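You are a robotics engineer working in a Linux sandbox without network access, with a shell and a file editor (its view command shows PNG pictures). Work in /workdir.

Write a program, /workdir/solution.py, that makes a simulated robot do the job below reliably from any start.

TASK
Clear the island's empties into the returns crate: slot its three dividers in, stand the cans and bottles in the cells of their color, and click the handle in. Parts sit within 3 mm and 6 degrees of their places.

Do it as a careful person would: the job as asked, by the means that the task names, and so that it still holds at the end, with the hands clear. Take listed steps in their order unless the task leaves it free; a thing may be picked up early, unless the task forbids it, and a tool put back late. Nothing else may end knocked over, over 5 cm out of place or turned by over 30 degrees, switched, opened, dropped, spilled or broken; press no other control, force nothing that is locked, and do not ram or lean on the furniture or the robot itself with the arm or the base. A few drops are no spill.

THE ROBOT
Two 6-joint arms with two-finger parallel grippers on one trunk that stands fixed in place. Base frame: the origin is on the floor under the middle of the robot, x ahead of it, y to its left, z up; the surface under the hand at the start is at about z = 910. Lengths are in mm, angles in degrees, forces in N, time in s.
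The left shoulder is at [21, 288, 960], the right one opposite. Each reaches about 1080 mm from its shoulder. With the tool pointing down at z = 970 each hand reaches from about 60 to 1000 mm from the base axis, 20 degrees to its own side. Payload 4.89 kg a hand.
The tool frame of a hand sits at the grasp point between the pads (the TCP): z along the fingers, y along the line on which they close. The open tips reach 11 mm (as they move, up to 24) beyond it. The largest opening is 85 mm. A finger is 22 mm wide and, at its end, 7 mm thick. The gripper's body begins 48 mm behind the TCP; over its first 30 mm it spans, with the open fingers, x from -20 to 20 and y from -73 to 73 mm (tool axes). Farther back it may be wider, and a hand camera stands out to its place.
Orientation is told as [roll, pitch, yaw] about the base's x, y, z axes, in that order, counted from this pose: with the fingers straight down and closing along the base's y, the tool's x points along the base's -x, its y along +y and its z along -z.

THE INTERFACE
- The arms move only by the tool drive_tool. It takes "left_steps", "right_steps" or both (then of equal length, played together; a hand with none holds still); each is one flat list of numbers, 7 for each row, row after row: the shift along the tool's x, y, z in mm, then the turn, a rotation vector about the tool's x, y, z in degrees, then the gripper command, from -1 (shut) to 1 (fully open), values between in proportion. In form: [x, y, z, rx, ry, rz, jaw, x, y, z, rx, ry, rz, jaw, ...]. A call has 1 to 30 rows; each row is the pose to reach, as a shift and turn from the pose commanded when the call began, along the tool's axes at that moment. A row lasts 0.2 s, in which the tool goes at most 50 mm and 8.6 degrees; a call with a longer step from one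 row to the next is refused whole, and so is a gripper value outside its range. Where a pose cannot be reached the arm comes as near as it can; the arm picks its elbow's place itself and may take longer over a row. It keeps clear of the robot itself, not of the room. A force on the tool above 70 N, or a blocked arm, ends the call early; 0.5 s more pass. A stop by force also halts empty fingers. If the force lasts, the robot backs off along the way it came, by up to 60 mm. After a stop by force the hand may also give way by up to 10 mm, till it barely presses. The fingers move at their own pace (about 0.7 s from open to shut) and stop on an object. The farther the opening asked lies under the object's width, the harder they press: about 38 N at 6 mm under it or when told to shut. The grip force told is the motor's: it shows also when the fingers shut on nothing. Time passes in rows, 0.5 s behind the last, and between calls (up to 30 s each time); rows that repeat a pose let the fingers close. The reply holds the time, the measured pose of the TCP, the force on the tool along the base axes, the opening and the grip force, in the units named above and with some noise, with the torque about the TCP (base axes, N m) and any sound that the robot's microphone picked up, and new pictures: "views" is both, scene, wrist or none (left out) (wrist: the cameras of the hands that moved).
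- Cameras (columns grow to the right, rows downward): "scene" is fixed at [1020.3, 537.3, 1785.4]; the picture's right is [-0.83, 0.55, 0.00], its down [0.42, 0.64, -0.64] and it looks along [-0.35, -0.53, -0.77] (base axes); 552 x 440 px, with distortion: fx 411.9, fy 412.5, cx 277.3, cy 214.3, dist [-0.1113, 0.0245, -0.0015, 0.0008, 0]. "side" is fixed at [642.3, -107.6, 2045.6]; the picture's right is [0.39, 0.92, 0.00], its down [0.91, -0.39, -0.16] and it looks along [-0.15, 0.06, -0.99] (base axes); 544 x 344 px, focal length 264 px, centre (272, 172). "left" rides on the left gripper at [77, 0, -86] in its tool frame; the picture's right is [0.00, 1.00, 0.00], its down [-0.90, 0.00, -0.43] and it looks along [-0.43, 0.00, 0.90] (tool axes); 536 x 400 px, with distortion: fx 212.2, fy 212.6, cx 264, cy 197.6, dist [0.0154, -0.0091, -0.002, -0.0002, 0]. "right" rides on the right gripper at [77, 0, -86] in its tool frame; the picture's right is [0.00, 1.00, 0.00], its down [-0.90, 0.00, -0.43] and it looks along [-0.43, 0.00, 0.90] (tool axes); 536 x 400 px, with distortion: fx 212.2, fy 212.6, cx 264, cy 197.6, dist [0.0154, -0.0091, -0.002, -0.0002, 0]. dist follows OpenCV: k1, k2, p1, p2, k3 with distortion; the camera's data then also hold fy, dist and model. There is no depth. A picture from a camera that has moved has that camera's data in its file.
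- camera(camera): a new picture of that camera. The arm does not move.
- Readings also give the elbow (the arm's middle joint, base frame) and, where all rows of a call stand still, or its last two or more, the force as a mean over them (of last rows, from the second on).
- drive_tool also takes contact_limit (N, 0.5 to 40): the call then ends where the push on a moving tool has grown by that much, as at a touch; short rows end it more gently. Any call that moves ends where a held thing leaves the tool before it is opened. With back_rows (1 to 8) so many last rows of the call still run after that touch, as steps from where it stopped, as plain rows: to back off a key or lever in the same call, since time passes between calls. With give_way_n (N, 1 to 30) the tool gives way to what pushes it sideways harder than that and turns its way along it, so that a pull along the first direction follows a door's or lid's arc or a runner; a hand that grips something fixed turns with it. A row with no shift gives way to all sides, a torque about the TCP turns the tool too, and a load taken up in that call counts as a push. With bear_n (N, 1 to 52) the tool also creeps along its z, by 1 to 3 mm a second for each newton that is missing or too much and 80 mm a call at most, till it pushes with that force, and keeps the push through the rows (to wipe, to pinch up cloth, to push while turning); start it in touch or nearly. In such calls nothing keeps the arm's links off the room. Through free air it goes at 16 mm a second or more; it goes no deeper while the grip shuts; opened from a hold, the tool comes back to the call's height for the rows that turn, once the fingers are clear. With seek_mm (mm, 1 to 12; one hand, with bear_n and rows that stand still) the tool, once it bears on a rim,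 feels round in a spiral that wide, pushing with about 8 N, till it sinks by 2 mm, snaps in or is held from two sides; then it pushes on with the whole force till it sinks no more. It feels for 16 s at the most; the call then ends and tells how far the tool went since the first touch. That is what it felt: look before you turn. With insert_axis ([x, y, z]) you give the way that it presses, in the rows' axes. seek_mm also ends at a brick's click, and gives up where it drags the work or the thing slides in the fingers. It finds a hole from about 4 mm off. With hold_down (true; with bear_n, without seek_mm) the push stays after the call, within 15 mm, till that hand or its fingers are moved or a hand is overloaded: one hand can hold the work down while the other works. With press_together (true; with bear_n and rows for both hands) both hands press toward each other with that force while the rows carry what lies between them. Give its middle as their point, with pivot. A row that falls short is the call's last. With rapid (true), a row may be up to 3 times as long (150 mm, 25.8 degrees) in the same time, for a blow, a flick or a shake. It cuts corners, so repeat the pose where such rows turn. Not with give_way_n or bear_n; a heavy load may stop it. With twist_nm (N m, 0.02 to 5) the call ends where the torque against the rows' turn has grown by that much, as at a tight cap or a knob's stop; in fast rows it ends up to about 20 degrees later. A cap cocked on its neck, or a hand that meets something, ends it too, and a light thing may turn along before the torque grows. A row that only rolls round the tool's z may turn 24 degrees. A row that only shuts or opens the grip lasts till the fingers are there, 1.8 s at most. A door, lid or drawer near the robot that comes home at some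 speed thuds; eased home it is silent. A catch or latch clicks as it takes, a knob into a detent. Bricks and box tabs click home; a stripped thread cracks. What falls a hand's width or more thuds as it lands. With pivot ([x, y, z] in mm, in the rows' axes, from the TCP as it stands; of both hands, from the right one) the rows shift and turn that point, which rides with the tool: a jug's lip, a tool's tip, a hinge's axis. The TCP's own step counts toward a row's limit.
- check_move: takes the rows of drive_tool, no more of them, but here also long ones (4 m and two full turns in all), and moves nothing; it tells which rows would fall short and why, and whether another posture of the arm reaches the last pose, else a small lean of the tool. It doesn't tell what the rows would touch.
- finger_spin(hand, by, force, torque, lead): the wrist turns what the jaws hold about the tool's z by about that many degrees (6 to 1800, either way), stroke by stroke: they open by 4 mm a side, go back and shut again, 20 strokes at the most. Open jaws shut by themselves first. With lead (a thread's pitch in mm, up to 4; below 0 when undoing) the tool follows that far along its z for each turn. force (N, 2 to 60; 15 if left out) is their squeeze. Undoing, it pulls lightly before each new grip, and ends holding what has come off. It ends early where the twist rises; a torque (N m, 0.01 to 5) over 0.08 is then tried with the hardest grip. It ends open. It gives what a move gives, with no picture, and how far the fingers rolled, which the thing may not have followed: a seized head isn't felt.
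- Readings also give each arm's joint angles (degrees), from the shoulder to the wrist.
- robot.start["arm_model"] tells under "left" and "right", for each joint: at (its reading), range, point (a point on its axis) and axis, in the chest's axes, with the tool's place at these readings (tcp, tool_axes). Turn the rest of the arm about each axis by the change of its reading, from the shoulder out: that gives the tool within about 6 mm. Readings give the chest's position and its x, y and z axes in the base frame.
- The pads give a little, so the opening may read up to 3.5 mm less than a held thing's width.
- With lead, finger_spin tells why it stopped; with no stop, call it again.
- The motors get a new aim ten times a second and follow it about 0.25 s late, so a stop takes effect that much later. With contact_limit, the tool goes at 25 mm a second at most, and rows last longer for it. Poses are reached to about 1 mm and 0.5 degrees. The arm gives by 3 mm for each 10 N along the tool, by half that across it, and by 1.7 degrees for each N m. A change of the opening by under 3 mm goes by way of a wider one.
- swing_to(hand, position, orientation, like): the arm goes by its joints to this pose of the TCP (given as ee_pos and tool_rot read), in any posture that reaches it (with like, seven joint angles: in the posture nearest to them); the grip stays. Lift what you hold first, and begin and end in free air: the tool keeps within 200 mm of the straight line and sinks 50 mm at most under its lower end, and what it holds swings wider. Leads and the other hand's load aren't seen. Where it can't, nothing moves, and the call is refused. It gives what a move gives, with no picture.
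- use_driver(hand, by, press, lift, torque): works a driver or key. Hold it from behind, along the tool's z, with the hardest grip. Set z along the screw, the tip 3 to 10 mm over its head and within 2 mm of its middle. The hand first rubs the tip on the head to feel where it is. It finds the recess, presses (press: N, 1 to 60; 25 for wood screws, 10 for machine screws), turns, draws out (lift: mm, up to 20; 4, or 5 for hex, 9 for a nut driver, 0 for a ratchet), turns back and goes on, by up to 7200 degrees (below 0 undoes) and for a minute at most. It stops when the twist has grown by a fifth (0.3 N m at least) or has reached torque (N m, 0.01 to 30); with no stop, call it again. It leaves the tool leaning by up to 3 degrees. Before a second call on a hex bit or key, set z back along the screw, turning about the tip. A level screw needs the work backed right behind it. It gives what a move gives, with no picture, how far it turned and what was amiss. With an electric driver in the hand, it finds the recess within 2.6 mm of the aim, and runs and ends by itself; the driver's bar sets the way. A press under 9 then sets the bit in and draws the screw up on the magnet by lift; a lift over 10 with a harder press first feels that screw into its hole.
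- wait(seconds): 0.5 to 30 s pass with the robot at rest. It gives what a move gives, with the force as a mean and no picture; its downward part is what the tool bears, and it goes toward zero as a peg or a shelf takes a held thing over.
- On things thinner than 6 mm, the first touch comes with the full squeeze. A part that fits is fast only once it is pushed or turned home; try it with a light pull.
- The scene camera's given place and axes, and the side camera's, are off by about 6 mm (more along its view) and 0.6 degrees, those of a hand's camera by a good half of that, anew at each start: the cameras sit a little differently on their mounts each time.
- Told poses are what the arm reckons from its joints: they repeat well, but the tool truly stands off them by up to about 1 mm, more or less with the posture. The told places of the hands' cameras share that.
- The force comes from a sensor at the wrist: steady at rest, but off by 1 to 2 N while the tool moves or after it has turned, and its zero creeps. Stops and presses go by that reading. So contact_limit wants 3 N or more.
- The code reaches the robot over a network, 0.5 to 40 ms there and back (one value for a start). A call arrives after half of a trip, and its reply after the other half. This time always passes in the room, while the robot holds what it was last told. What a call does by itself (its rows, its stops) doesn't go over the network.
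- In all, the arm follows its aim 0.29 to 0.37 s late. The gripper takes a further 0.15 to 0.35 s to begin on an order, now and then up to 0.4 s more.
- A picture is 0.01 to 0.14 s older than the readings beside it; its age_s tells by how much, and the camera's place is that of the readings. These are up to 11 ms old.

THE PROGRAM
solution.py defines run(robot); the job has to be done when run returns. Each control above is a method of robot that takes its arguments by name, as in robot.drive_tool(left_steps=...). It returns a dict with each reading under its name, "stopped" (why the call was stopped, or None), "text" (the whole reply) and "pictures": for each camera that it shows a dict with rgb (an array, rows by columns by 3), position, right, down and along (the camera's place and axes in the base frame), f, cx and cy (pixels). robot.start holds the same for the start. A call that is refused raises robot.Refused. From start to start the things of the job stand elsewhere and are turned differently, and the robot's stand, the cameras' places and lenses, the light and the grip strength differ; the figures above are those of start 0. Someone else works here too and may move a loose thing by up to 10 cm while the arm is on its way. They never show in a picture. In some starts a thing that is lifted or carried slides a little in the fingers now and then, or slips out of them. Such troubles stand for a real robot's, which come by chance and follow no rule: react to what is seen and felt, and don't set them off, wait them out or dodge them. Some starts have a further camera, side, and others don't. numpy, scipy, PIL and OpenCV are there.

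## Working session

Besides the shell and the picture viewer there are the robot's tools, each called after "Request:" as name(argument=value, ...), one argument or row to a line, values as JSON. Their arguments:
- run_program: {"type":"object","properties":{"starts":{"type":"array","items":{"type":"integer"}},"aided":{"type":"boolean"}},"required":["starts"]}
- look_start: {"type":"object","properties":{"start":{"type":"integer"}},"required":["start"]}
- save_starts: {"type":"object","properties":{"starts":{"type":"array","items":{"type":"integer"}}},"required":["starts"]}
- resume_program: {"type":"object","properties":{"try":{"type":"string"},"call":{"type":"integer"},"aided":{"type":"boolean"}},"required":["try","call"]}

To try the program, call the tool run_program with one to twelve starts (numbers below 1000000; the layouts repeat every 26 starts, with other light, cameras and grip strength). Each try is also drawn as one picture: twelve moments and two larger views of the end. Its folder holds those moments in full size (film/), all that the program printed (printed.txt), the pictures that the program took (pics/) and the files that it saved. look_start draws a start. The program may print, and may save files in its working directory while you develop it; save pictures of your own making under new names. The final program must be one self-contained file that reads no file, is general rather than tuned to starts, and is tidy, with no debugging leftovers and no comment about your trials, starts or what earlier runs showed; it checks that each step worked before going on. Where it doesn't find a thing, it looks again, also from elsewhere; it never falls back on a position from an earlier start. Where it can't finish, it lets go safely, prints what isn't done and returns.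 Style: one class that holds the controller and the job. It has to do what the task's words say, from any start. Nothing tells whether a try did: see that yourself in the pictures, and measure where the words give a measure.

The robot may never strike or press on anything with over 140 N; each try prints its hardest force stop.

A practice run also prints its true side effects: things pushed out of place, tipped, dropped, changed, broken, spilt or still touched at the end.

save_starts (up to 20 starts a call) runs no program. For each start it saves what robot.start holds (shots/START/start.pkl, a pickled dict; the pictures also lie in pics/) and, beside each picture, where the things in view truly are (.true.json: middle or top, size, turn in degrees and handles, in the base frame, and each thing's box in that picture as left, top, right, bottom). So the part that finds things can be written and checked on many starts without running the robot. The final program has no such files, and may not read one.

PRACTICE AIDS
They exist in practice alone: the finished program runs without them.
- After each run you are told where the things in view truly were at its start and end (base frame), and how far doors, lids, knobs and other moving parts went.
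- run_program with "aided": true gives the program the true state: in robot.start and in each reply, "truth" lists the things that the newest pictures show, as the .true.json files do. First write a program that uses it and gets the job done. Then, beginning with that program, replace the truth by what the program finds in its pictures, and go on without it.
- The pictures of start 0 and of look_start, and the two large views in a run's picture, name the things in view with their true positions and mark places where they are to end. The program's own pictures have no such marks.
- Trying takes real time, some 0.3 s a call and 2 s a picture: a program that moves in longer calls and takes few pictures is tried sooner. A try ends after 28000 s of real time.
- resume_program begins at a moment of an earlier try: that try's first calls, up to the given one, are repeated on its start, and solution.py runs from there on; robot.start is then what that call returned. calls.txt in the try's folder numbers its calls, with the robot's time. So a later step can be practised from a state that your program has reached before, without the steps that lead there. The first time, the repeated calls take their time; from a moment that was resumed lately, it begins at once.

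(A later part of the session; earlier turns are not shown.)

```bash
cd /workdir && cat src/a_geom.py src/b_plan.py
```

```text
"""Packs the returns crate: dividers in, cans and bottles into their cells, handle clicked in.

Lengths are in mm, angles in degrees, forces in N. A pose is a 4 x 4 matrix in the base frame.
"""
import heapq
from collections import Counter
from functools import partial, reduce
from itertools import combinations, cycle, product, takewhile
from types import SimpleNamespace as Record

import cv2
import numpy as np
from scipy import ndimage
from scipy.spatial.distance import cdist
from scipy.spatial.transform import Rotation

# ------------------------------------------------------------------------------------ poses

UP = np.array([0.0, 0.0, 1.0])
DOWN = np.diag([-1.0, 1.0, -1.0, 1.0])   # a tool that points down
OVER = np.diag([1.0, -1.0, -1.0, 1.0])   # half a turn about a thing's length


def pose(place=(0, 0, 0), turn=(0, 0, 0)):
    """The pose with this place and this rotation vector."""
    result = np.eye(4)
    result[:3, :3] = cv2.Rodrigues(np.radians(np.array(turn, float)))[0]
    result[:3, 3] = place
    return result


def yawed(angle, place=(0, 0, 0)):
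    return pose(place, (0, 0, angle))


def shifted(frame, shift):
    result = frame.copy()
    result[:3, 3] += shift
    return result


def inverse(frame):
    return np.linalg.inv(frame)


def apply(frame, points):
    return np.asarray(points, float) @ frame[:3, :3].T + frame[:3, 3]


def turn_of(frame):
    return Rotation.from_matrix(frame[:3, :3]).as_rotvec(degrees=True)


def yaw_of(frame):
    return np.degrees(np.arctan2(frame[1, 0], frame[0, 0]))


def lean_of(frame):
    return np.degrees(np.arccos(np.clip(frame[2, 2], -1, 1)))


def norm(vectors):
    return np.sqrt(np.einsum("...i,...i", vectors, vectors))


def unit(vectors):
    return vectors / np.maximum(norm(vectors), 1e-9)[..., None]


def wrap(angle, period=360):
    return (angle + period / 2) % period - period / 2


def apart(first, second):
    """The distance and the angle between two poses."""
    change = inverse(first) @ second
    return norm(change[:3, 3]), norm(turn_of(change))


def line(first, last, step=20.0, step_angle=6.0):
    """Evenly spaced poses behind `first`, up to `last`."""
    change = inverse(first) @ last
    shift, turn = change[:3, 3], turn_of(change)
    count = int(max(1, np.ceil(norm(shift) / step), np.ceil(norm(turn) / step_angle)))
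    return [first @ pose(shift * k / count, turn * k / count) for k in range(1, count + 1)]


def chain(poses, step=20.0):
    """The poses with straight lines between them."""
    return [poses[0]] + [p for a, b in zip(poses, poses[1:]) for p in line(a, b, step)]


# ----------------------------------------------------------------------------------- things

TABLE = 910.0
FLOOR, RIM, POST = 9.0, 54.0, 217.0      # heights in the crate
PITCH = 79.0                             # from cell to cell
COLUMN = {"red": -PITCH, "green": 0.0, "bottle": PITCH}
ROUND = tuple(COLUMN)
CANS = ("red", "green")
DIVIDERS = ("long", "short")
SLIM = (*DIVIDERS, "handle")
LOOSE = (*ROUND, "handle")                # what can be set down anywhere
HALF_LENGTH = {"long": 115.0, "short": 75.5, "handle": 132.0}
FOOT = {"crate": 0.0, "block": 0.0, "long": 31.0, "short": 31.0, "handle": 9.0,
        "red": 61.0, "green": 61.0, "bottle": 100.0}


def box(centre, half):
    return Record(shape="box", centre=np.array(centre, float), half=np.array(half, float))


def drum(radius, low, high, middle=(0, 0)):
    return Record(shape="drum", centre=np.array([*middle, (low + high) / 2]),
                  half=np.array([radius, radius, (high - low) / 2]))


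def relief(heights):
    """A solid that rises to these heights on a grid of 10 mm."""
    empty = np.arange(0, 400, 10) >= heights[..., None]
    return Record(shape="relief", centre=np.zeros(3), half=10.0 * np.array(empty.shape),
                  distances=ndimage.distance_transform_edt(empty, 10) - 7)


def lathe(*rings):
    """Points on rings, each given by radius and height."""
    return np.array([(r * np.cos(a), r * np.sin(a), z) for r, z in rings
                     for a in np.radians(np.arange(0, 360, 10))])


SOLIDS = {
    "crate": [box((0, 0, 4), (124, 84.5, 4))]
    + [box((0, s * 80.5, 27), (124, 4, 27)) for s in (-1, 1)]
    + [box((s * 120, 0, 27), (4, 84.5, 27)) for s in (-1, 1)]
    + [box((s * 120, 0, 135.5), (4, 18, 81.5)) for s in (-1, 1)],
    "island": [box((465, 1500, -450.5), (465, 1500, 450))],
    "block": [box((0, 0, 4), (75, 66.5, 4))]
    + [box((x, y, 18), (10, 8, 10)) for x in (-50, 50) for y in (46, 11, -24)],
    "long": [box((0, 0, 0), (115, 2.5, 31))],
    "short": [box((0, 0, 0), (75.5, 2.5, 31))],
    "handle": [box((0, 0, 0), (125.5, 5.5, 8.5))]
    + [box((s * 128.6, 0, 0), (3.1, 10.5, 8.5)) for s in (-1, 1)],
    "red": [drum(33, -61, 49), drum(28, 49, 61)],
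    "green": [drum(33, -61, 49), drum(28, 49, 61)],
    "bottle": [drum(32, -100, 58), drum(25, 58, 76), drum(15.5, 76, 104)],
}


def make_thing(kind, frame, solids=None):
    return Record(kind=kind, pose=frame, solids=solids or SOLIDS[kind], views=[],
                  seat=None, fallen=False, seatings=0, misses=())


def without(things, *left_out):
    return [t for t in things if not any(t is other for other in left_out)]


def solid_distance(solid, points):
    """Signed distance of points, given in the thing's frame, from one of its solids."""
    if solid.shape == "relief":
        return ndimage.map_coordinates(solid.distances, points.T / 10, order=1, mode="nearest").T
    over = np.abs(points - solid.centre)
    if solid.shape == "drum":
        over = np.stack([norm(over[..., :2]), over[..., 2]], -1) - solid.half[1:]
    else:
        over = over - solid.half
    return norm(np.maximum(over, 0)) + np.minimum(over.max(-1), 0)


def clearances(centres, radii, things, cap=60.0):
    """How far each sphere stays from the nearest thing, up to `cap`."""
    points, sizes = centres.reshape(-1, 3), np.broadcast_to(radii, centres.shape[:-1]).ravel()
    result = np.full(len(points), cap)
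    low = np.flatnonzero(points[:, 2] - sizes < TABLE + 260 + cap)
    x, y, size = points[low, 0], points[low, 1], sizes[low]
    for thing in things:
        reach = max(norm(np.abs(s.centre) + s.half) for s in thing.solids) + cap
        near = low[np.hypot(x - thing.pose[0, 3], y - thing.pose[1, 3]) < reach + size]
        if len(near):
            local = (points[near] - thing.pose[:3, 3]) @ thing.pose[:3, :3]
            distance = np.min([solid_distance(s, local) for s in thing.solids], 0)
            result[near] = np.minimum(result[near], distance - sizes[near])
    return result.reshape(centres.shape[:-1])


def passage(solid, eye, points, grow):
    """How much of each line of sight runs through a solid; all is in the thing's frame."""
    if solid.shape == "relief":
        return (solid_distance(solid, np.linspace(points, eye, 25)) < -5).sum(0)
    origin, rays, half = eye - solid.centre, points - eye + 1e-9, solid.half + grow
    ends = (np.multiply.outer((-1, 1), np.copysign(half, rays)) - origin) / rays
    if solid.shape == "drum":
        square = np.square(rays[:, :2]).sum(1)
        middle = -(rays * origin)[:, :2].sum(1) / square
        spread = middle ** 2 - (norm(origin[..., :2]) ** 2 - half[0] ** 2) / square
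        ends[:, :, 0] = middle + np.sqrt(np.maximum(spread, 0)) * [[-1], [1]]
    first, last = reduce(np.maximum, ends[0].T, 0), reduce(np.minimum, ends[1].T, 1)
    return np.maximum(last - first, 0) * norm(rays)


def hidden(eye, points, things, grow=0.0):
    """Which points the things, grown by so much, hide from the eye."""
    result = np.zeros(len(points), bool)
    for thing in things:
        into = inverse(thing.pose)
        for solid in thing.solids:
            result |= passage(solid, apply(into, eye), apply(into, points), grow) > 0.3
    return result


def skin(solid, spacing=16.0):
    """Points along the edges of a box or all round a drum."""
    axes = [np.linspace(-h, h, int(2 * h / spacing) + 2) for h in solid.half]
    if solid.shape == "drum":
        return solid.centre + lathe(*[(solid.half[0], z) for z in axes[2]])[::3]
    grid = np.array(list(product(*axes)))
    return solid.centre + grid[(np.abs(grid) > solid.half - 1e-6).sum(1) >= 2]


SKIN = {kind: np.concatenate([skin(solid) for solid in SOLIDS[kind]])
        for kind in SOLIDS if kind != "island"}

# ------------------------------------------------------------------------------------- arms

HANDS = ("left", "right")
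OTHER = {"left": "right", "right": "left"}
SIDE = {"left": 1.0, "right": -1.0}
SHOULDER = {hand: np.array([60.0, 420.0 * SIDE[hand], 960.0]) for hand in HANDS}
UPPER_ARM, FOREARM, WRIST_ASIDE, WRIST_AHEAD, TOOL_LENGTH = 425.0, 392.0, 134.0, 100.0, 242.0
OPEN = 85.0
ARM_RADII = np.r_[np.repeat([72, 72, 74, 78, 78, 62, 60, 59, 58, 57, 55, 52], 2), [46] * 4, 0]
PARK = {hand: pose((310, 300 * SIDE[hand], 1380)) @ DOWN for hand in HANDS}


def tip_of(gap):
    """How far the finger tips reach beyond the TCP at this opening."""
    return np.sqrt(57.15 ** 2 - (gap / 2 - 5) ** 2) - 32.7


def hand_spheres(gap):
    """Spheres (x, y, z, radius) in the tool frame: of the fingers, and of the rest of the hand."""
    y, tip = gap / 2, tip_of(gap)
    finger = [(8, y + 3.5, tip - 3.3, 3.5), (6, y + 6, tip - 11, 6), (6, y + 6, tip - 21, 6),
              (6, y + 6, tip - 31, 6), (6, y + 9, tip - 45, 9), (5, y + 21, tip - 47, 9)]
    knuckle, hinge = np.array([y + 21, tip - 47]), np.array([52 + gap / 8, -62 - gap * gap / 360])
    finger += [(4, *(knuckle + (hinge - knuckle) * k / 3), 10) for k in (1, 2, 3)]
    finger += [(11, y / 2 + 10, tip / 2 - 63, 9)]
    fingers = np.concatenate([np.array(finger) * (a, b, 1, 1) for a in (-1, 1) for b in (-1, 1)])
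    body = [(0, 14, -65, 21), (0, -14, -65, 21), (0, 28, -88, 24), (0, -28, -88, 24),
            (0, 0, -108, 38), (0, 0, -130, 41), (0, 0, -155, 45), (0, 0, -185, 46),
            (0, 0, -215, 46), (83, 10, -100, 22), (83, -10, -100, 22), (55, 0, -116, 22),
            (18, 0, -102, 22), (-42, 0, -170, 10)]
    body += [(-46, side, z, 17) for side in (-6, 6) for z in (-94, -112)]
    return fingers, np.array(body, float)


def arm_posture(hand, poses):
    """For tool poses: the slack to the arm's limits, and sphere centres along its links."""
    side, along = SIDE[hand], poses[:, :3, 2]
    wrist = poses[:, :3, 3] - TOOL_LENGTH * along - SHOULDER[hand]
    radial = norm(wrist[:, :2])
    heading = (np.arctan2(wrist[:, 1], wrist[:, 0])
               + side * np.arcsin(WRIST_ASIDE / np.maximum(radial, WRIST_ASIDE)))
    ahead = np.stack([np.cos(heading), np.sin(heading), 0 * heading], 1)
    across = np.cross(UP, ahead)
    link = unit(np.cross(along, across))
    bend = np.degrees(np.arccos(np.clip(side * (along * across).sum(1), -1, 1)))
    end = wrist - WRIST_AHEAD * link + side * WRIST_ASIDE * across
    span = norm(end)
    opening = (UPPER_ARM ** 2 + span ** 2 - FOREARM ** 2) / (2 * UPPER_ARM * span)
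    rise = np.arctan2(end[:, 2], (end * ahead).sum(1)) + np.arccos(np.clip(opening, -1, 1))
    elbow = UPPER_ARM * (np.cos(rise)[:, None] * ahead + np.sin(rise)[:, None] * UP)
    roll = np.degrees(np.arccos(np.clip(-(poses[:, :3, 0] * link).sum(1), -1, 1)))
    inward = -side * across
    centres = [elbow * k + inward * d for k in (0.3, 0.48, 0.65, 0.83, 1) for d in (120, 165)]
    centres += [elbow + (end - elbow) * k / 6 + inward * d for k in range(7) for d in (-25, 15)]
    centres += [end + inward * 70, wrist - 105 * link, wrist - 50 * link, wrist - 10 * along]
    centres += [44 * ahead + 235 * inward - 60 * UP - elbow / 33]  # the shoulder's corner, by the island
    bend = np.minimum(bend - 19 * np.sin(np.radians(roll)) ** 2, 180 - bend)  # knuckles meet the forearm
    slack = np.stack([812 - span, 3 * (171 - roll),
                      np.min([span - 200, radial - 190, 3 * (bend - 18)], 0)], 1)
    return slack, np.stack(centres, 1) + SHOULDER[hand]


def robot_spheres(hand, tool, gap):
    """All spheres (x, y, z, radius) of one arm with its hand."""
    spheres = np.concatenate(hand_spheres(gap)) + (0, 0, 0, 4)
    spheres[:, :3] = apply(tool, spheres[:, :3])
    return np.concatenate([spheres, np.c_[arm_posture(hand, tool[None])[1][0], ARM_RADII]])


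PARKED = {hand: robot_spheres(hand, PARK[hand], OPEN)[::2] for hand in HANDS}


def margins(hand, poses, gap, things, load=None, other_arm=None):
    """For each pose, the room left at the joints and around arm, hand, fingers and load."""
    poses = np.asarray(poses)
    slack, arm = arm_posture(hand, poses)
    if slack.min() < 0:
        return slack
    groups = [(arm, ARM_RADII + 6)]
    fingers, body = hand_spheres(gap)
    for spheres in [body + (0, 0, 0, 3), fingers] + ([] if load is None else [load]):
        centres = spheres[:, :3] @ poses[:, :3, :3].transpose(0, 2, 1) + poses[:, None, :3, 3]
        groups.append((centres, spheres[:, 3]))
    centres = np.concatenate([c for c, _ in groups], 1)
    radii = np.concatenate([r for _, r in groups])
    starts = np.cumsum([0] + [len(r) for _, r in groups[:-1]])
    room = np.minimum.reduceat(clearances(centres, radii, things), starts, 1)
    if other_arm is None:
        other_arm = PARKED[OTHER[hand]]
    some = np.r_[:starts[2], starts[2]:len(radii):5]
    own = np.r_[starts[1]:starts[2], starts[2]:len(radii):5]
    upper = np.concatenate([arm[:, :10:2], (arm[:, :1] - 0.3 * arm[:, 8:9]) / 0.7], 1)
    to_other = cdist(centres[:, some].reshape(-1, 3), other_arm[:, :3]) - other_arm[:, 3]
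    to_other = to_other.reshape(len(poses), len(some), -1)
    to_own = norm(centres[:, own, None] - upper[:, None]) - ARM_RADII[0]
    to_robot = np.minimum((to_other.min(2) - radii[some]).min(1) - 30,
                          (to_own.min(2) - radii[own]).min(1) - 10)
    return np.c_[slack, to_robot, room]


def tightness(room):
    """A cost for each row of margins: nothing when all is roomy, infinite on a touch."""
    cost = (100 / (np.clip(room, 0, 50) + 3) - 100 / 53).sum(-1)
    return np.where(room.min(-1) < 0, np.inf, cost)


def to_state(hand, tool):
    """A tool pose as place, yaw (as the wrist has to wind to it) and lean."""
    x, y, z, w = Rotation.from_matrix((tool @ DOWN)[:3, :3]).as_quat()
    wrist = tool[:3, 3] - TOOL_LENGTH * tool[:3, 2] - SHOULDER[hand]
    heading = np.degrees(np.arctan2(wrist[1], wrist[0])
                         + SIDE[hand] * np.arcsin(min(1, WRIST_ASIDE / norm(wrist[:2]))))
    link = np.cross(tool[:3, 2], yawed(heading)[:3, 1])
    roll = np.degrees(np.arctan2(-link @ tool[:3, 1], -link @ tool[:3, 0]))
    yaw = heading + roll + wrap(2 * np.degrees(np.arctan2(z, w)) - heading - roll)
    return np.r_[tool[:3, 3], yaw, turn_of(yawed(-yaw) @ tool @ DOWN)[:2]]


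def from_state(state):
    return yawed(state[3], state[:3]) @ pose(turn=(state[4], state[5], 0)) @ DOWN


def state_line(first, last, step):
    change = last - first
    count = int(max(1, np.ceil(norm(change[:3]) / step),
                    np.ceil((abs(change[3]) + norm(change[4:])) / (step / 4.5))))
< truncated lines 349-591 >
...things):
    """Which of the places are within the crate's outline."""
    crate = next(t for t in things if t.kind == "crate")
    return (np.abs(apply(inverse(crate.pose), places))[..., :2] < SOLIDS["crate"][0].half[:2]).all(-1)


def pick_options(hand, thing, grip, things):
    """Ways to take the thing with this grip, the cheapest first; one that has failed is dear."""
    turns = turns_of(thing.kind) @ pose(turn=(grip.cant, 0, 0))
    lift = LIFT * UP * (2 if thing.kind != "crate" and over_crate(thing.pose[:3, 3], things) else 1)
    ways = [[tool @ APPROACH, tool @ HALF_BACK, tool, shifted(tool, lift)]
            for tool in thing.pose @ turns @ grip.pose]
    costs = way_costs(hand, ways, grip.opening, without(things, thing))
    costs += [40 * sum(sum(apart(way[2], miss)) < 25 for miss in thing.misses) for way in ways]
    return cheapest(Record(cost=c, turn=t, tools=w, lift=lift) for c, t, w in zip(costs, turns, ways))


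def place_options(hand, kind, grip, goal, things):
    """Ways to bring a thing to the goal with this grip, the cheapest first."""
    options, turns = [], turns_of(kind)
    for way in entries(kind, goal):
        tools = goal.pose @ np.array(chain(way, 27.0)) @ turns[:, None] @ grip.pose
        tools = np.concatenate([tools, tools[:, -1:] @ [HALF_BACK, APPROACH]], 1)
        costs = way_costs(hand, tools, grip.width + 12, things)
        options += [Record(cost=c, way=way @ t, tools=w) for c, t, w in zip(costs, turns, tools)]
    return cheapest(options)


def plan_carry(thing, goal, things):
    """The best way for one hand to carry the thing to the goal, or None."""
    plans, others = [], without(things, thing)
    for grip, hand in product((side_grips if lies(goal) else grips)(thing.kind), HANDS):
        if len(plans) > 1 and grip.cost > min(plan.cost for plan in plans):
            break
        if grip.cant and goal.seat is not None:
            continue
        picks = pick_options(hand, thing, grip, things)
        places = picks and place_options(hand, thing.kind, grip, goal, others)
        plans += [Record(cost=grip.cost + pick.cost + place.cost, hand=hand, thing=thing, grip=grip,
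                         pick=pick, place=place, goal=goal, onward=None)
                  for pick in picks[:1] for place in places[:1]]
    for plan in cheapest(plans)[:4]:
        hand, grip, load = plan.hand, plan.grip, load_spheres(thing.kind, inverse(plan.grip.pose))
        if (find_route(hand, plan.pick.tools[0], PARK[hand], grip.opening, things) and
                find_route(hand, plan.pick.tools[-1], plan.place.tools[0], grip.width, others, load)):
            return plan
    return None


def onward_grips(hand, thing, goal, things):
    """The grips with which this hand can bring the thing to the goal, each with the cost of that."""
    found, others = [grip for grip in grips(thing.kind) if not grip.cant], without(things, thing)
    for grip in found:
        place = best_of(place_options(hand, thing.kind, grip, goal, others))
        grip.cost += place.cost if place else np.inf
    return cheapest(found)


def plan_meeting(giver, in_hand, onward, things):
    """Where a hand best holds out a thing for the other to take with one of the grips, or None."""
    meetings, taker = [], OTHER[giver]
    leans = [(-45, 0), (45, 0)] + [(0, pitch) for pitch in range(-125, 126, 25)]
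    for heading, lean in product(range(0, 360, 15), leans):
        frame = yawed(heading, MEETING) @ pose(turn=(*lean, 0))
        tool = frame @ inverse(in_hand)
        cost = way_costs(giver, [[tool, tool @ FAR_BACK]], OPEN, things)[0]
        if np.isfinite(cost) and SIDE[taker] * tool[1, 2] > 0.4:
            choices = [(grip, turn, frame @ turn @ grip.pose) for grip in onward
                       for turn in (np.eye(4), yawed(180))]
            costs = way_costs(taker, [[target @ FAR_BACK] for *_, target in choices], OPEN, things,
                              robot_spheres(giver, tool, OPEN))
            costs += way_costs(taker, [[target] for *_, target in choices], OPEN, things)
            for (grip, turn, target), more in zip(choices, costs):
                own, other = robot_spheres(giver, tool, OPEN), robot_spheres(taker, target, grip.opening)
                room = (cdist(own[:, :3], other[:, :3]) - own[:, 3:] - other[:, 3]).min(keepdims=True)
                meetings.append(Record(cost=cost + more + grip.cost + 4 * tightness(room - 8)[0],
                                       tool=tool, grip=grip, turn=turn))
    return best_of(meetings)


def plan_handover(thing, goal, things):
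    """The best way for one hand to take a slim thing and pass it on to be seated, or None."""
    plans = []
    for hand in HANDS:
        onward = onward_grips(OTHER[hand], thing, goal, things)
        plans += [Record(cost=grip.cost + pick.cost + onward[0].cost, hand=hand, thing=thing,
                         grip=grip, pick=pick, goal=goal, onward=onward)
                  for grip in grips(thing.kind) + side_grips(thing.kind) if onward
                  for pick in pick_options(hand, thing, grip, things)]
    plans = cheapest(plans)[:10]
    for plan in plans:
        meeting = plan_meeting(plan.hand, inverse(plan.grip.pose), plan.onward, things)
        plan.cost += meeting.cost / 2 if meeting else np.inf
    return best_of(plans)


def free_spots(thing, things, lying=False):
    """Goals on the open island for the thing, the handiest first."""
    island = next(t for t in things if t.kind == "island")
    if lying:
        rests = [yawed(a) @ pose((0, 0, 32), (0, 90, 0)) for a in (140, 180, 220)]
    else:
        rests = [yawed(a, FOOT[thing.kind] * UP) for a in range(0, 180, 180 if thing.kind in ROUND else 30)]
    frames = np.array([shifted(rest, (x, y, TABLE)) for rest in rests
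                       for x in range(330, 931, 30) for y in range(-600, 601, 30)])
    outline = np.array([apply(frame, SKIN[thing.kind][::5]) for frame in frames])
    inland = solid_distance(island.solids[0], apply(inverse(island.pose), outline - 450 * UP))
    room = clearances(outline, 0.0, without(things, thing, island), 90.0).min(1)
    reach = np.min([norm(frames[:, :3, 3] - SHOULDER[hand]) for hand in HANDS], 0)
    cost = np.maximum(reach - 720, 0) / 3 + norm(frames[:, :3, 3] - thing.pose[:3, 3]) / 15 - room
    spots = []
    for k in np.argsort(cost):
        if room[k] > 25 and inland[k].max() < -50 and len(spots) < 14 and all(
                sum(apart(frames[k], spot.pose)) > 85 for spot in spots + [thing]):
            spots.append(Record(pose=frames[k], seat=None))
    return spots


def plan_detour(moved, thing, goal, things):
    """The best way to set `moved` down so that the thing can then go to the goal, or None."""
    home, plans, spots = moved.pose, [], free_spots(moved, things)
    if moved.kind in ROUND and lies(moved):
        spots += free_spots(moved, things, lying=True)
    for spot in spots:
        plan = plan_carry(moved, spot, things)
        moved.pose = spot.pose
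        onward = plan and plan_carry(thing, goal, things)
        moved.pose = home
        if onward:
            plan.cost = max(plan.cost, onward.cost) + 10
            plans.append(plan)
        if len(plans) == 2:
            break
    return best_of(plans)


def packing_cost(frame, things):
    """The cost of serving the most awkward seat, with the crate standing so.

    A divider can't be set down on the way, so the hand that seats it also has to reach it.
    """
    fixed = [t for t in things if t.kind in ("island", "clutter")] + [make_thing("crate", frame)]
    worst = 0.0
    for kind in (*DIVIDERS, *LOOSE):
        waiting = [t for t in things if t.kind == kind and t.seat is None]
        for goal, thing in zip(open_goals(kind, frame, things), waiting):
            best = np.inf
            for grip, hand in product(grips(kind), HANDS):
                if max(worst, grip.cost) < best and not grip.cant:
                    picks = [Record(cost=0)] if kind in LOOSE else pick_options(hand, thing, grip, fixed)
                    places = picks and place_options(hand, kind, grip, goal, fixed)
                    best = min([best] + [grip.cost + picks[0].cost + place.cost for place in places])
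            worst = max(worst, best)
    return worst


def in_lane(thing, lane, berth=28):
    """Whether the thing is in the way of a crate that goes through these poses."""
    swept = np.array([apply(frame, SKIN["crate"][::3]) for frame in lane])
    return thing.kind != "island" and thing.seat is None and clearances(swept, 0.0, [thing]).min() < berth


def hinders(thing, drag):
    """Whether the thing is in the way of the crate or of the arm that draws it."""
    room = margins(drag.hand, drag.pick.tools + drag.way, drag.grip.opening, [thing])
    return in_lane(thing, drag.lane) or room[:, -3:].min() < 12


def drag_options(crate, lane, things):
    """Ways to hold the crate and draw it, with what is seated in it, along the lane."""
    cargo = [crate] + [t for t in things if t.seat is not None]
    before, things = things + [make_thing("crate", crate.pose)], without(things, *cargo)
    after = things + [make_thing(t.kind, lane[-1] @ inverse(crate.pose) @ t.pose) for t in cargo]
    for grip, hand in product(grips("crate"), HANDS):
        for pick in pick_options(hand, crate, grip, before):
            way = [frame @ pick.turn @ grip.pose for frame in lane]
            cost = way_costs(hand, [way], grip.opening, things)[0] + grip.cost + pick.cost
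            cost += way_costs(hand, [[way[-1], way[-1] @ APPROACH]], grip.opening, after)[0]
            yield Record(cost=cost, hand=hand, thing=crate, grip=grip, pick=pick, lane=lane, way=way)


def plan_drag(crate, things):
    """The best way to draw the crate to where all seats are in reach; None if there is no need."""
    present = packing_cost(crate.pose, things)
    if present < 32:
        return None
    loose = [t for t in things if t.kind in LOOSE and t.seat is None]
    fixed, lanes = without(things, crate, *loose), []
    for x, y, angle in product(range(-360, 1, 30), range(-160, 161, 40), range(-40, 41, 20)):
        frames = line(crate.pose, shifted(crate.pose, (x, y, 0)) @ yawed(angle), 40, 10)
        if not any(in_lane(t, frames) for t in fixed):
            reach = np.mean([norm(frames[-1][:3, 3] - SHOULDER[hand]) for hand in HANDS])
            cost = 5 * sum(in_lane(t, frames) for t in loose) + abs(reach - 780) / 5
            lanes.append(Record(frames=frames, cost=cost))
    plans = cheapest(best_of(drag_options(crate, lane.frames, fixed)) for lane in cheapest(lanes)[:30])
    for plan in plans:
        plan.packing = packing_cost(plan.lane[-1], things)
        plan.cost += 2 * plan.packing + 5 * sum(hinders(t, plan) for t in loose)
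    return best_of(plan for plan in plans if plan.packing < present - 8)


def plan_giving_way(crate, thing, things):
    """The best way to draw the crate off a thing that lies against it, or None."""
    def room(frame):
        return clearances(apply(thing.pose, SKIN[thing.kind]), 0.0, [make_thing("crate", frame)]).min()

    if room(crate.pose) > 35 or over_crate(thing.pose[:3, 3], things):
        return None
    plans, others = [], without(things, crate, thing)
    for shift in lathe((45, 0), (90, 0), (150, 0), (220, 0))[::2]:
        lane = line(crate.pose, shifted(crate.pose, shift), 30)
        gains = [room(frame) - room(crate.pose) for frame in lane]
        if min(gains) > -1 and gains[-1] > 20 and not any(in_lane(t, lane, 12) for t in others):
            for plan in cheapest(drag_options(crate, lane, things))[:1]:
                plan.cost += norm(shift) / 4 - gains[-1] / 2
                plans.append(plan)
    return best_of(plans)


def plan_clearing(drag, hindering, things):
    """The best way to set one of the hindering things down clear of the drag, or None."""
    reserved, plans = things + [make_thing("crate", frame) for frame in drag.lane], []
    for thing in hindering:
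        spots = [spot for spot in free_spots(thing, reserved)
                 if not hinders(make_thing(thing.kind, spot.pose), drag)]
        plans += [plan_carry(thing, spot, things) for spot in spots[:4]]
    return best_of(plans)


def plan_making_room(thing, things):
    """A way to take the thing's nearest loose neighbour well away from it, or None."""
    zone = make_thing("clutter", pose(thing.pose[:3, 3]), [drum(170, -200, 200)])
    loose = [t for t in without(things, thing) if t.kind in LOOSE and t.seat is None]
    for other in sorted(loose, key=lambda t: apart(t.pose, thing.pose)[0]):
        if clearances(other.pose[None, :3, 3], 0.0, [zone])[0] < 20:
            spots = free_spots(other, things + [zone])[:4]
            if plan := best_of(plan_carry(other, spot, things) for spot in spots):
                return plan
    return None


def sighting(centre, side, slant, yaw, distance):
    """The tool pose from which the hand's camera looks at a place, from this side and so aslant."""
    return (yawed(side, centre) @ pose(turn=(0, slant, 0)) @ yawed(yaw) @ DOWN
            @ pose(-EYE - distance * SIGHT))


def showing(hand, in_hand):
    """The tool pose in which a hand shows a thing, and those from which the other looks at it."""
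    tool = pose(turn=(-20 * SIDE[hand], 0, 0)) @ DOWN
    return (shifted(tool, MEETING - (tool @ in_hand)[:3, 3]),
            [sighting(MEETING, -side * SIDE[hand], 35, 90 * SIDE[hand], 320) for side in (92, 135)])


def view_options(hand, thing, things, distance, lean):
    """Tool poses from which the hand's camera sees the thing, about so far off and so aslant."""
    slants = [(0, 0)] + list(product((15, 30, 45, 60), range(0, 360, 30)))
    choices = list(product(slants, range(0, 360, 30), (0, 60, 140, 260)))
    centre, others = thing.pose[:3, 3], without(things, thing)
    poses = np.array([sighting(centre, side, slant, yaw, distance + more)
                      for (slant, side), yaw, more in choices])
    costs = np.array([abs(slant - lean) / 6 + more / 20 for (slant, _), _, more in choices])
    able = arm_posture(hand, poses)[0].min(1) > 15
    poses, costs = poses[able], costs[able]
    if not able.any():
        return []
    costs += tightness(margins(hand, poses, OPEN, things) - 15) / 2
    if thing.kind in SLIM:  # its ends and its height show only from the side
        sights = np.abs(unit((inverse(thing.pose) @ poses @ [*EYE, 1])[:, :3]))
        costs += 12 * sights[:, 0] + 20 * np.maximum(0.45 - sights[:, 1], 0)
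    points, options = apply(thing.pose, SKIN[thing.kind][::3]), []
    for k in np.argsort(costs)[:200]:
        x, y, z = (apply(inverse(poses[k]), points) - EYE).T
        missed = hidden(apply(poses[k], EYE), points + UP, others)
        missed |= (x > 0.3 * z) | (x < -0.65 * z) | (np.abs(y) > z)
        options.append(Record(cost=costs[k] + 14 * missed.mean(), hand=hand, tool=poses[k]))
    return cheapest(options)
```

```bash
cd /workdir && sed -n 345,440p src/a_geom.py; sed -n 1,160p src/b_plan.py
```

```text
def state_line(first, last, step):
    change = last - first
    count = int(max(1, np.ceil(norm(change[:3]) / step),
                    np.ceil((abs(change[3]) + norm(change[4:])) / (step / 4.5))))
    return [from_state(first + change * k / count) for k in range(1, count + 1)]


def waypoints(hand, first, last):
    """States above both ends of a route and drawn back toward the shoulder."""
    states = []
    for own, far in ((first, last), (last, first)):
        back = unit((SHOULDER[hand] - own[:3]) * (1, 1, 0))
        aside = np.cross(UP, back)
        for rise, pull, slide in ((35, 0, 0), (80, 0, 0), (140, 0, 0), (210, 0, 0), (280, 0, 0),
                                  (20, 70, 0), (70, 50, 0), (140, 100, 0), (220, 170, 0),
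                                  (160, 280, 0), (290, 330, 0), (30, 30, 90), (30, 30, -90),
                                  (90, 110, 180), (90, 110, -180), (160, -120, 0)):
            place = own[:3] + rise * UP + pull * back + slide * aside
            states.append(np.r_[place, own[3:]])
            if rise >= 140:
                states += [np.r_[place, far[3:]], np.r_[place, (own[3] + far[3]) / 2, 0, 0]]
    return states


def scattered(first, last, count):
    """Random states around both ends of a route, for ways out of a tight corner."""
    random = np.random.default_rng(count)
    spread = random.uniform(0.2, 1.5, (count, 1)) * (90, 90, 70, 35, 16, 16)
    steps = random.normal((0, 0, 0.8, 0, 0, 0), 1, (count, 6)) * spread
    return [*(first + steps), *(last + steps)]


def search_route(states, room_at, escape):
    """The cheapest free way from the first state to the second by any others, or None."""
    ends = [room_at([from_state(state)]) for state in states[:2]]

    def length(a, b):
        change = states[a] - states[b]
        return norm(change[:3]) + 1.5 * abs(change[3]) + 3 * norm(change[4:])

    def price(a, b):
        poses = np.array(state_line(states[a], states[b], 12.0))
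        room = room_at(poses)
        for end, own in enumerate(ends):  # near an end, it may be as tight as it is there
            if end in (a, b) and own.min() < 1:
                close = norm(poses[:, :3, 3] - states[end][:3]) < (60 if end else escape)
                count = min(room.shape[1], own.shape[1])
                room[close, :count] += np.maximum(1 - own[0, :count], 0)
        return length(a, b) + 25 + 4 * tightness(room).sum()

    def rest(node):
        return (node != 1) * (2 * length(node, 1) + arrival)

    arrival = 16 * tightness(np.maximum(ends[1], 1)).sum()
    parent, queue = {}, [(0.0, True, 0.0, 0, 0)]
    while queue and 1 not in parent:
        _, priced, cost, node, before = heapq.heappop(queue)
        if node in parent:
            continue
        if not priced:
            cost += price(before, node)
            if np.isfinite(cost):
                heapq.heappush(queue, (cost + rest(node), True, cost, node, before))
            continue
        parent[node] = before
        for after in set(range(len(states))) - set(parent):
            guess = cost + 1.3 * length(node, after) + 25 + rest(after)
            heapq.heappush(queue, (guess, False, cost, after, node))
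    if 1 not in parent:
        return None
    poses, node = [], 1
    while node:
        poses = state_line(states[parent[node]], states[node], 34.0) + poses
        node = parent[node]
        poses = [from_state(states[node])] * bool(node) + poses
    return poses


def find_route(hand, start, goal, gap, things, load=None, other_arm=None):
    """A free way between two tool poses as a list of poses, or None."""
    def room_at(poses):
        return margins(hand, poses, gap, things, load, other_arm) - 3

    if margins(hand, [goal], gap, things, None, other_arm).min() < -3:
        return None
    states = [to_state(hand, start), to_state(hand, goal)]
    for more, escape in ((waypoints(hand, *states), 60), (scattered(*states, 80), 60),
                         (scattered(*states, 200), 60), ([], 350)):
        states += [state for state in more if room_at([from_state(state)]).min() > 2]
        if route := search_route(states, room_at, escape):
            return route
    return None


# ------------------------------------------------------------------------- grips and seats

HALF_BACK, APPROACH, FAR_BACK = (pose((0, 0, -back)) for back in (25, 50, 120))
LIFT = 34.0
MEETING = np.array([460.0, 0.0, 1290.0])  # where one hand shows or passes a thing to the other
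EYE = np.array([77.0, 0.0, -86.0])       # the hand's camera in the tool frame
SIGHT = unit(np.array([-0.11, 0.0, 1.0]))  # the middle of its view past the fingers


def cheapest(options):
    return sorted((o for o in options if o and np.isfinite(o.cost)), key=lambda o: o.cost)


def best_of(options):
    return next(iter(cheapest(options)), None)


def grip_at(point, back, tilt, width, opening, cost=0.0, cant=0, roll=0):
    """A way to hold a thing: the tool tilts about the jaws' line, `back` behind a point on it.

    A grip that also cants sideways reaches farther, but only serves to move the thing nearer.
    One that rolls a quarter turn round the thing's length takes it where it lies on its side.
    """
    tool = pose(turn=(roll, 0, 0)) @ pose(point, (0, -tilt, 0)) @ pose((0, 0, back)) @ DOWN
    play = (6, 4, 0, 20, 0, 10) if roll else (12, 0, 24, 0, 14, 0)  # how the thing can slide in it
    return Record(pose=tool, width=width, opening=opening, cant=cant, play=play,
                  cost=cost + (tilt / 20) ** 2 + max(tilt, 0) / 15)


def grips(kind):
    """The ways to hold a thing of this kind, the best first."""
    if kind in DIVIDERS:
        places = (0, -20, 20, -62, 62) if kind == "long" else (-30, 30, -42, 42, -52, 52)
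        found = [grip_at((x, 0, 17.5), 8, tilt, 5, 24, abs(x) / 8 + 10 * (abs(x) > 50))
                 for x in places for tilt in range(-40, 31, 10)]
    elif kind == "handle":
        found = [grip_at((x, 0, abs(tilt) / 5.5 - 2.5), 20, tilt, 12, 34, abs(x) / 5)
                 for x in (0, -40, 40) for tilt in range(-50, 41, 10)]
        found += [grip_at((x, 0, abs(tilt) / 5.5 - 2.5), 20 + abs(cant) / 3.5, tilt, 12, 26,
                          8 + abs(x) / 30 + cant ** 2 / 6, cant) for x in (0, -105, 105)
                  for tilt in range(-40, 41, 20) for cant in (-12, -7, -2, 2, 7, 12)]
    elif kind == "crate":
        found = [grip_at((0, y, z), 12, tilt, 8, 44, z / 30)
                 for y in (-120, 120) for z in (90, 130) for tilt in (-65, -50, 50, 65)]
        for grip in found:               # by a post, from its side
            grip.pose = yawed(90) @ grip.pose
        found += [grip_at((x, y, 38), 10, tilt, 8, 44, abs(x) / 20)
                  for x in (0, -79, 79) for y in (-80.5, 80.5) for tilt in range(-60, 61, 15)]
    elif kind == "bottle":
        found = [grip_at((0, 0, 98), 8, tilt, 30, 60) for tilt in range(-75, 76, 15)]
    else:
        found = [grip_at((0, 0, 37), 0, tilt, 65, 77) for tilt in range(-75, 76, 15)]
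    return cheapest(found)


def side_grips(kind):
    """The ways to take a thing that lies on its side: round its body, or by its upper and lower edge."""
    if kind in ROUND:
        return [grip_at((0, 0, z), 4, side + tilt, 65, 75, abs(z) / 10)
                for side in (-90, 90) for tilt in (0, -15, 15, -30) for z in (0, -32, 32)]
    width, back = (18, 17.5) if kind == "handle" else (62, 16)
    places = (-20, 20, -45, 45, 0) if kind == "short" else (-65, 65, 0, -95, 95)
    return cheapest(grip_at((x, 0, abs(tilt) / 5.5), back - abs(cant) * width / 115, tilt, width,
                            width + 12, number + abs(cant) / 2, cant, roll)
                    for number, x in enumerate(places) for tilt in range(-30, 31, 15)
                    for cant in (0, -8, 8) for roll in (-90, 90))


def dents(kind, width):
    """Whether a grip of this width is on the thin wall of a can or a bottle."""
    return kind in ROUND and width > 50


def turns_of(kind):
    """The turns about its own z that leave a thing's shape as it is."""
    return np.array([yawed(a) for a in range(0, 360, 15 if kind in ROUND else 180)])


def seats(kind):
    """Where things of this kind belong, in the crate's frame."""
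    if kind in ROUND:
        return [pose((COLUMN[kind], s * PITCH / 2, FLOOR + FOOT[kind])) for s in (-1, 1)]
    if kind == "short":
        return [yawed(90, (s * PITCH / 2, 0, FLOOR + FOOT[kind])) for s in (-1, 1)]
    return [pose((0, 0, FLOOR + FOOT[kind] if kind == "long" else POST - 11))]


def open_goals(kind, frame, things):
    """The seats for this kind that are still empty, in a crate that stands at this pose."""
    filled = [thing.seat for thing in things if thing.kind == kind]
    return [Record(pose=frame @ seat, seat=number)
            for number, seat in enumerate(seats(kind)) if number not in filled]


def entries(kind, goal):
    """Ways into the goal, each as poses of the thing relative to it.

    A slim thing only just fits lengthwise. So one end goes in first and nudges the crate, and then
    the other swings in: between the posts, past the rim or, for the handle, outside its post.
    """
    def swung(end, shift, turn):
        pivot = np.array([HALF_LENGTH[kind] * end, 0, -21 * (kind == "short")])
        return pose(pivot + shift, turn) @ pose(-pivot)

    if kind in ROUND or goal.seat is None:
        return [[pose(goal.pose[2, :3] * (LIFT if goal.seat is None else 80)), np.eye(4)]]
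    if kind == "long":
        steps = ((-10, 47, 60, 24), (-3.5, 12, 60, 11), (1.5, 12, 60, 10), (3.5, 11, 60, 6.5),
                 (2.7, 0, 60, 0), (2.7, 0, 0, 0))
        return [[swung(1, (x, y * s, z), (0, 0, angle * s)) for x, y, z, angle in steps] for s in (-1, 1)]
    if kind == "short":
        steps = ((-3.5, 75, 10), (-3.5, 39, 10), (3, 38, 10), (3, 36, 0), (2, 0, 0))
    else:
        steps = ((4.5, 36, 6), (4.5, 14, 6), (-2.5, 14, 6), (-3.5, 13, 0), (-2, 0, 0))
    return [[swung(s, (x * s, 0, z), (0, angle * s, 0)) for x, z, angle in steps] for s in (-1, 1)]


def sidesteps(kind):
    """Small offsets from the goal, to try one after the other while the thing catches on an edge."""
    offsets = list(product((-4, 4), (-4, 4) if kind in ROUND else (0,)))
    return [pose((x, y, 0)) for x, y in [(0, 0)] * 3 + offsets]


def lies(thing):
    return lean_of(thing.pose) > 45


def misplacement(thing, frame):
    """How far the thing, or the worse of its ends, is from sitting at this pose."""
    reach = HALF_LENGTH.get(thing.kind, 0)
    ends = apply(inverse(frame) @ thing.pose, [(-reach, 0, 0), (reach, 0, 0)])
    return norm(np.abs(ends) - (reach, 0, 0)).max()


def load_spheres(kind, in_hand):
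    """Spheres all over a held thing, in the tool frame, with room for it to slide down."""
    points = apply(in_hand, SKIN[kind] - 7 * UP * (SKIN[kind][:, 2:] < 0))
    return np.c_[points, np.full(len(points), 7.0)]


def way_costs(hand, ways, gap, things, other_arm=None):
    """A cost for each way, a row of tool poses: the tighter the higher, infinite if it can't be."""
    ways = np.array(ways)
    slack = arm_posture(hand, ways.reshape(-1, 4, 4))[0].reshape(len(ways), -1)
    able = (slack.min(1) >= 0) & (ways[:, :, 2, 2].max(1) < -0.2)
    costs = np.full(len(ways), np.inf)
    if able.any():
        room = margins(hand, ways[able].reshape(-1, 4, 4), gap, things, None, other_arm)
        costs[able] = tightness(room.reshape(able.sum(), ways.shape[1], -1).min(1))
    return costs


def over_crate(places, things):
    """Which of the places are within the crate's outline."""
    crate = next(t for t in things if t.kind == "crate")
    return (np.abs(apply(inverse(crate.pose), places))[..., :2] < SOLIDS["crate"][0].half[:2]).all(-1)
```

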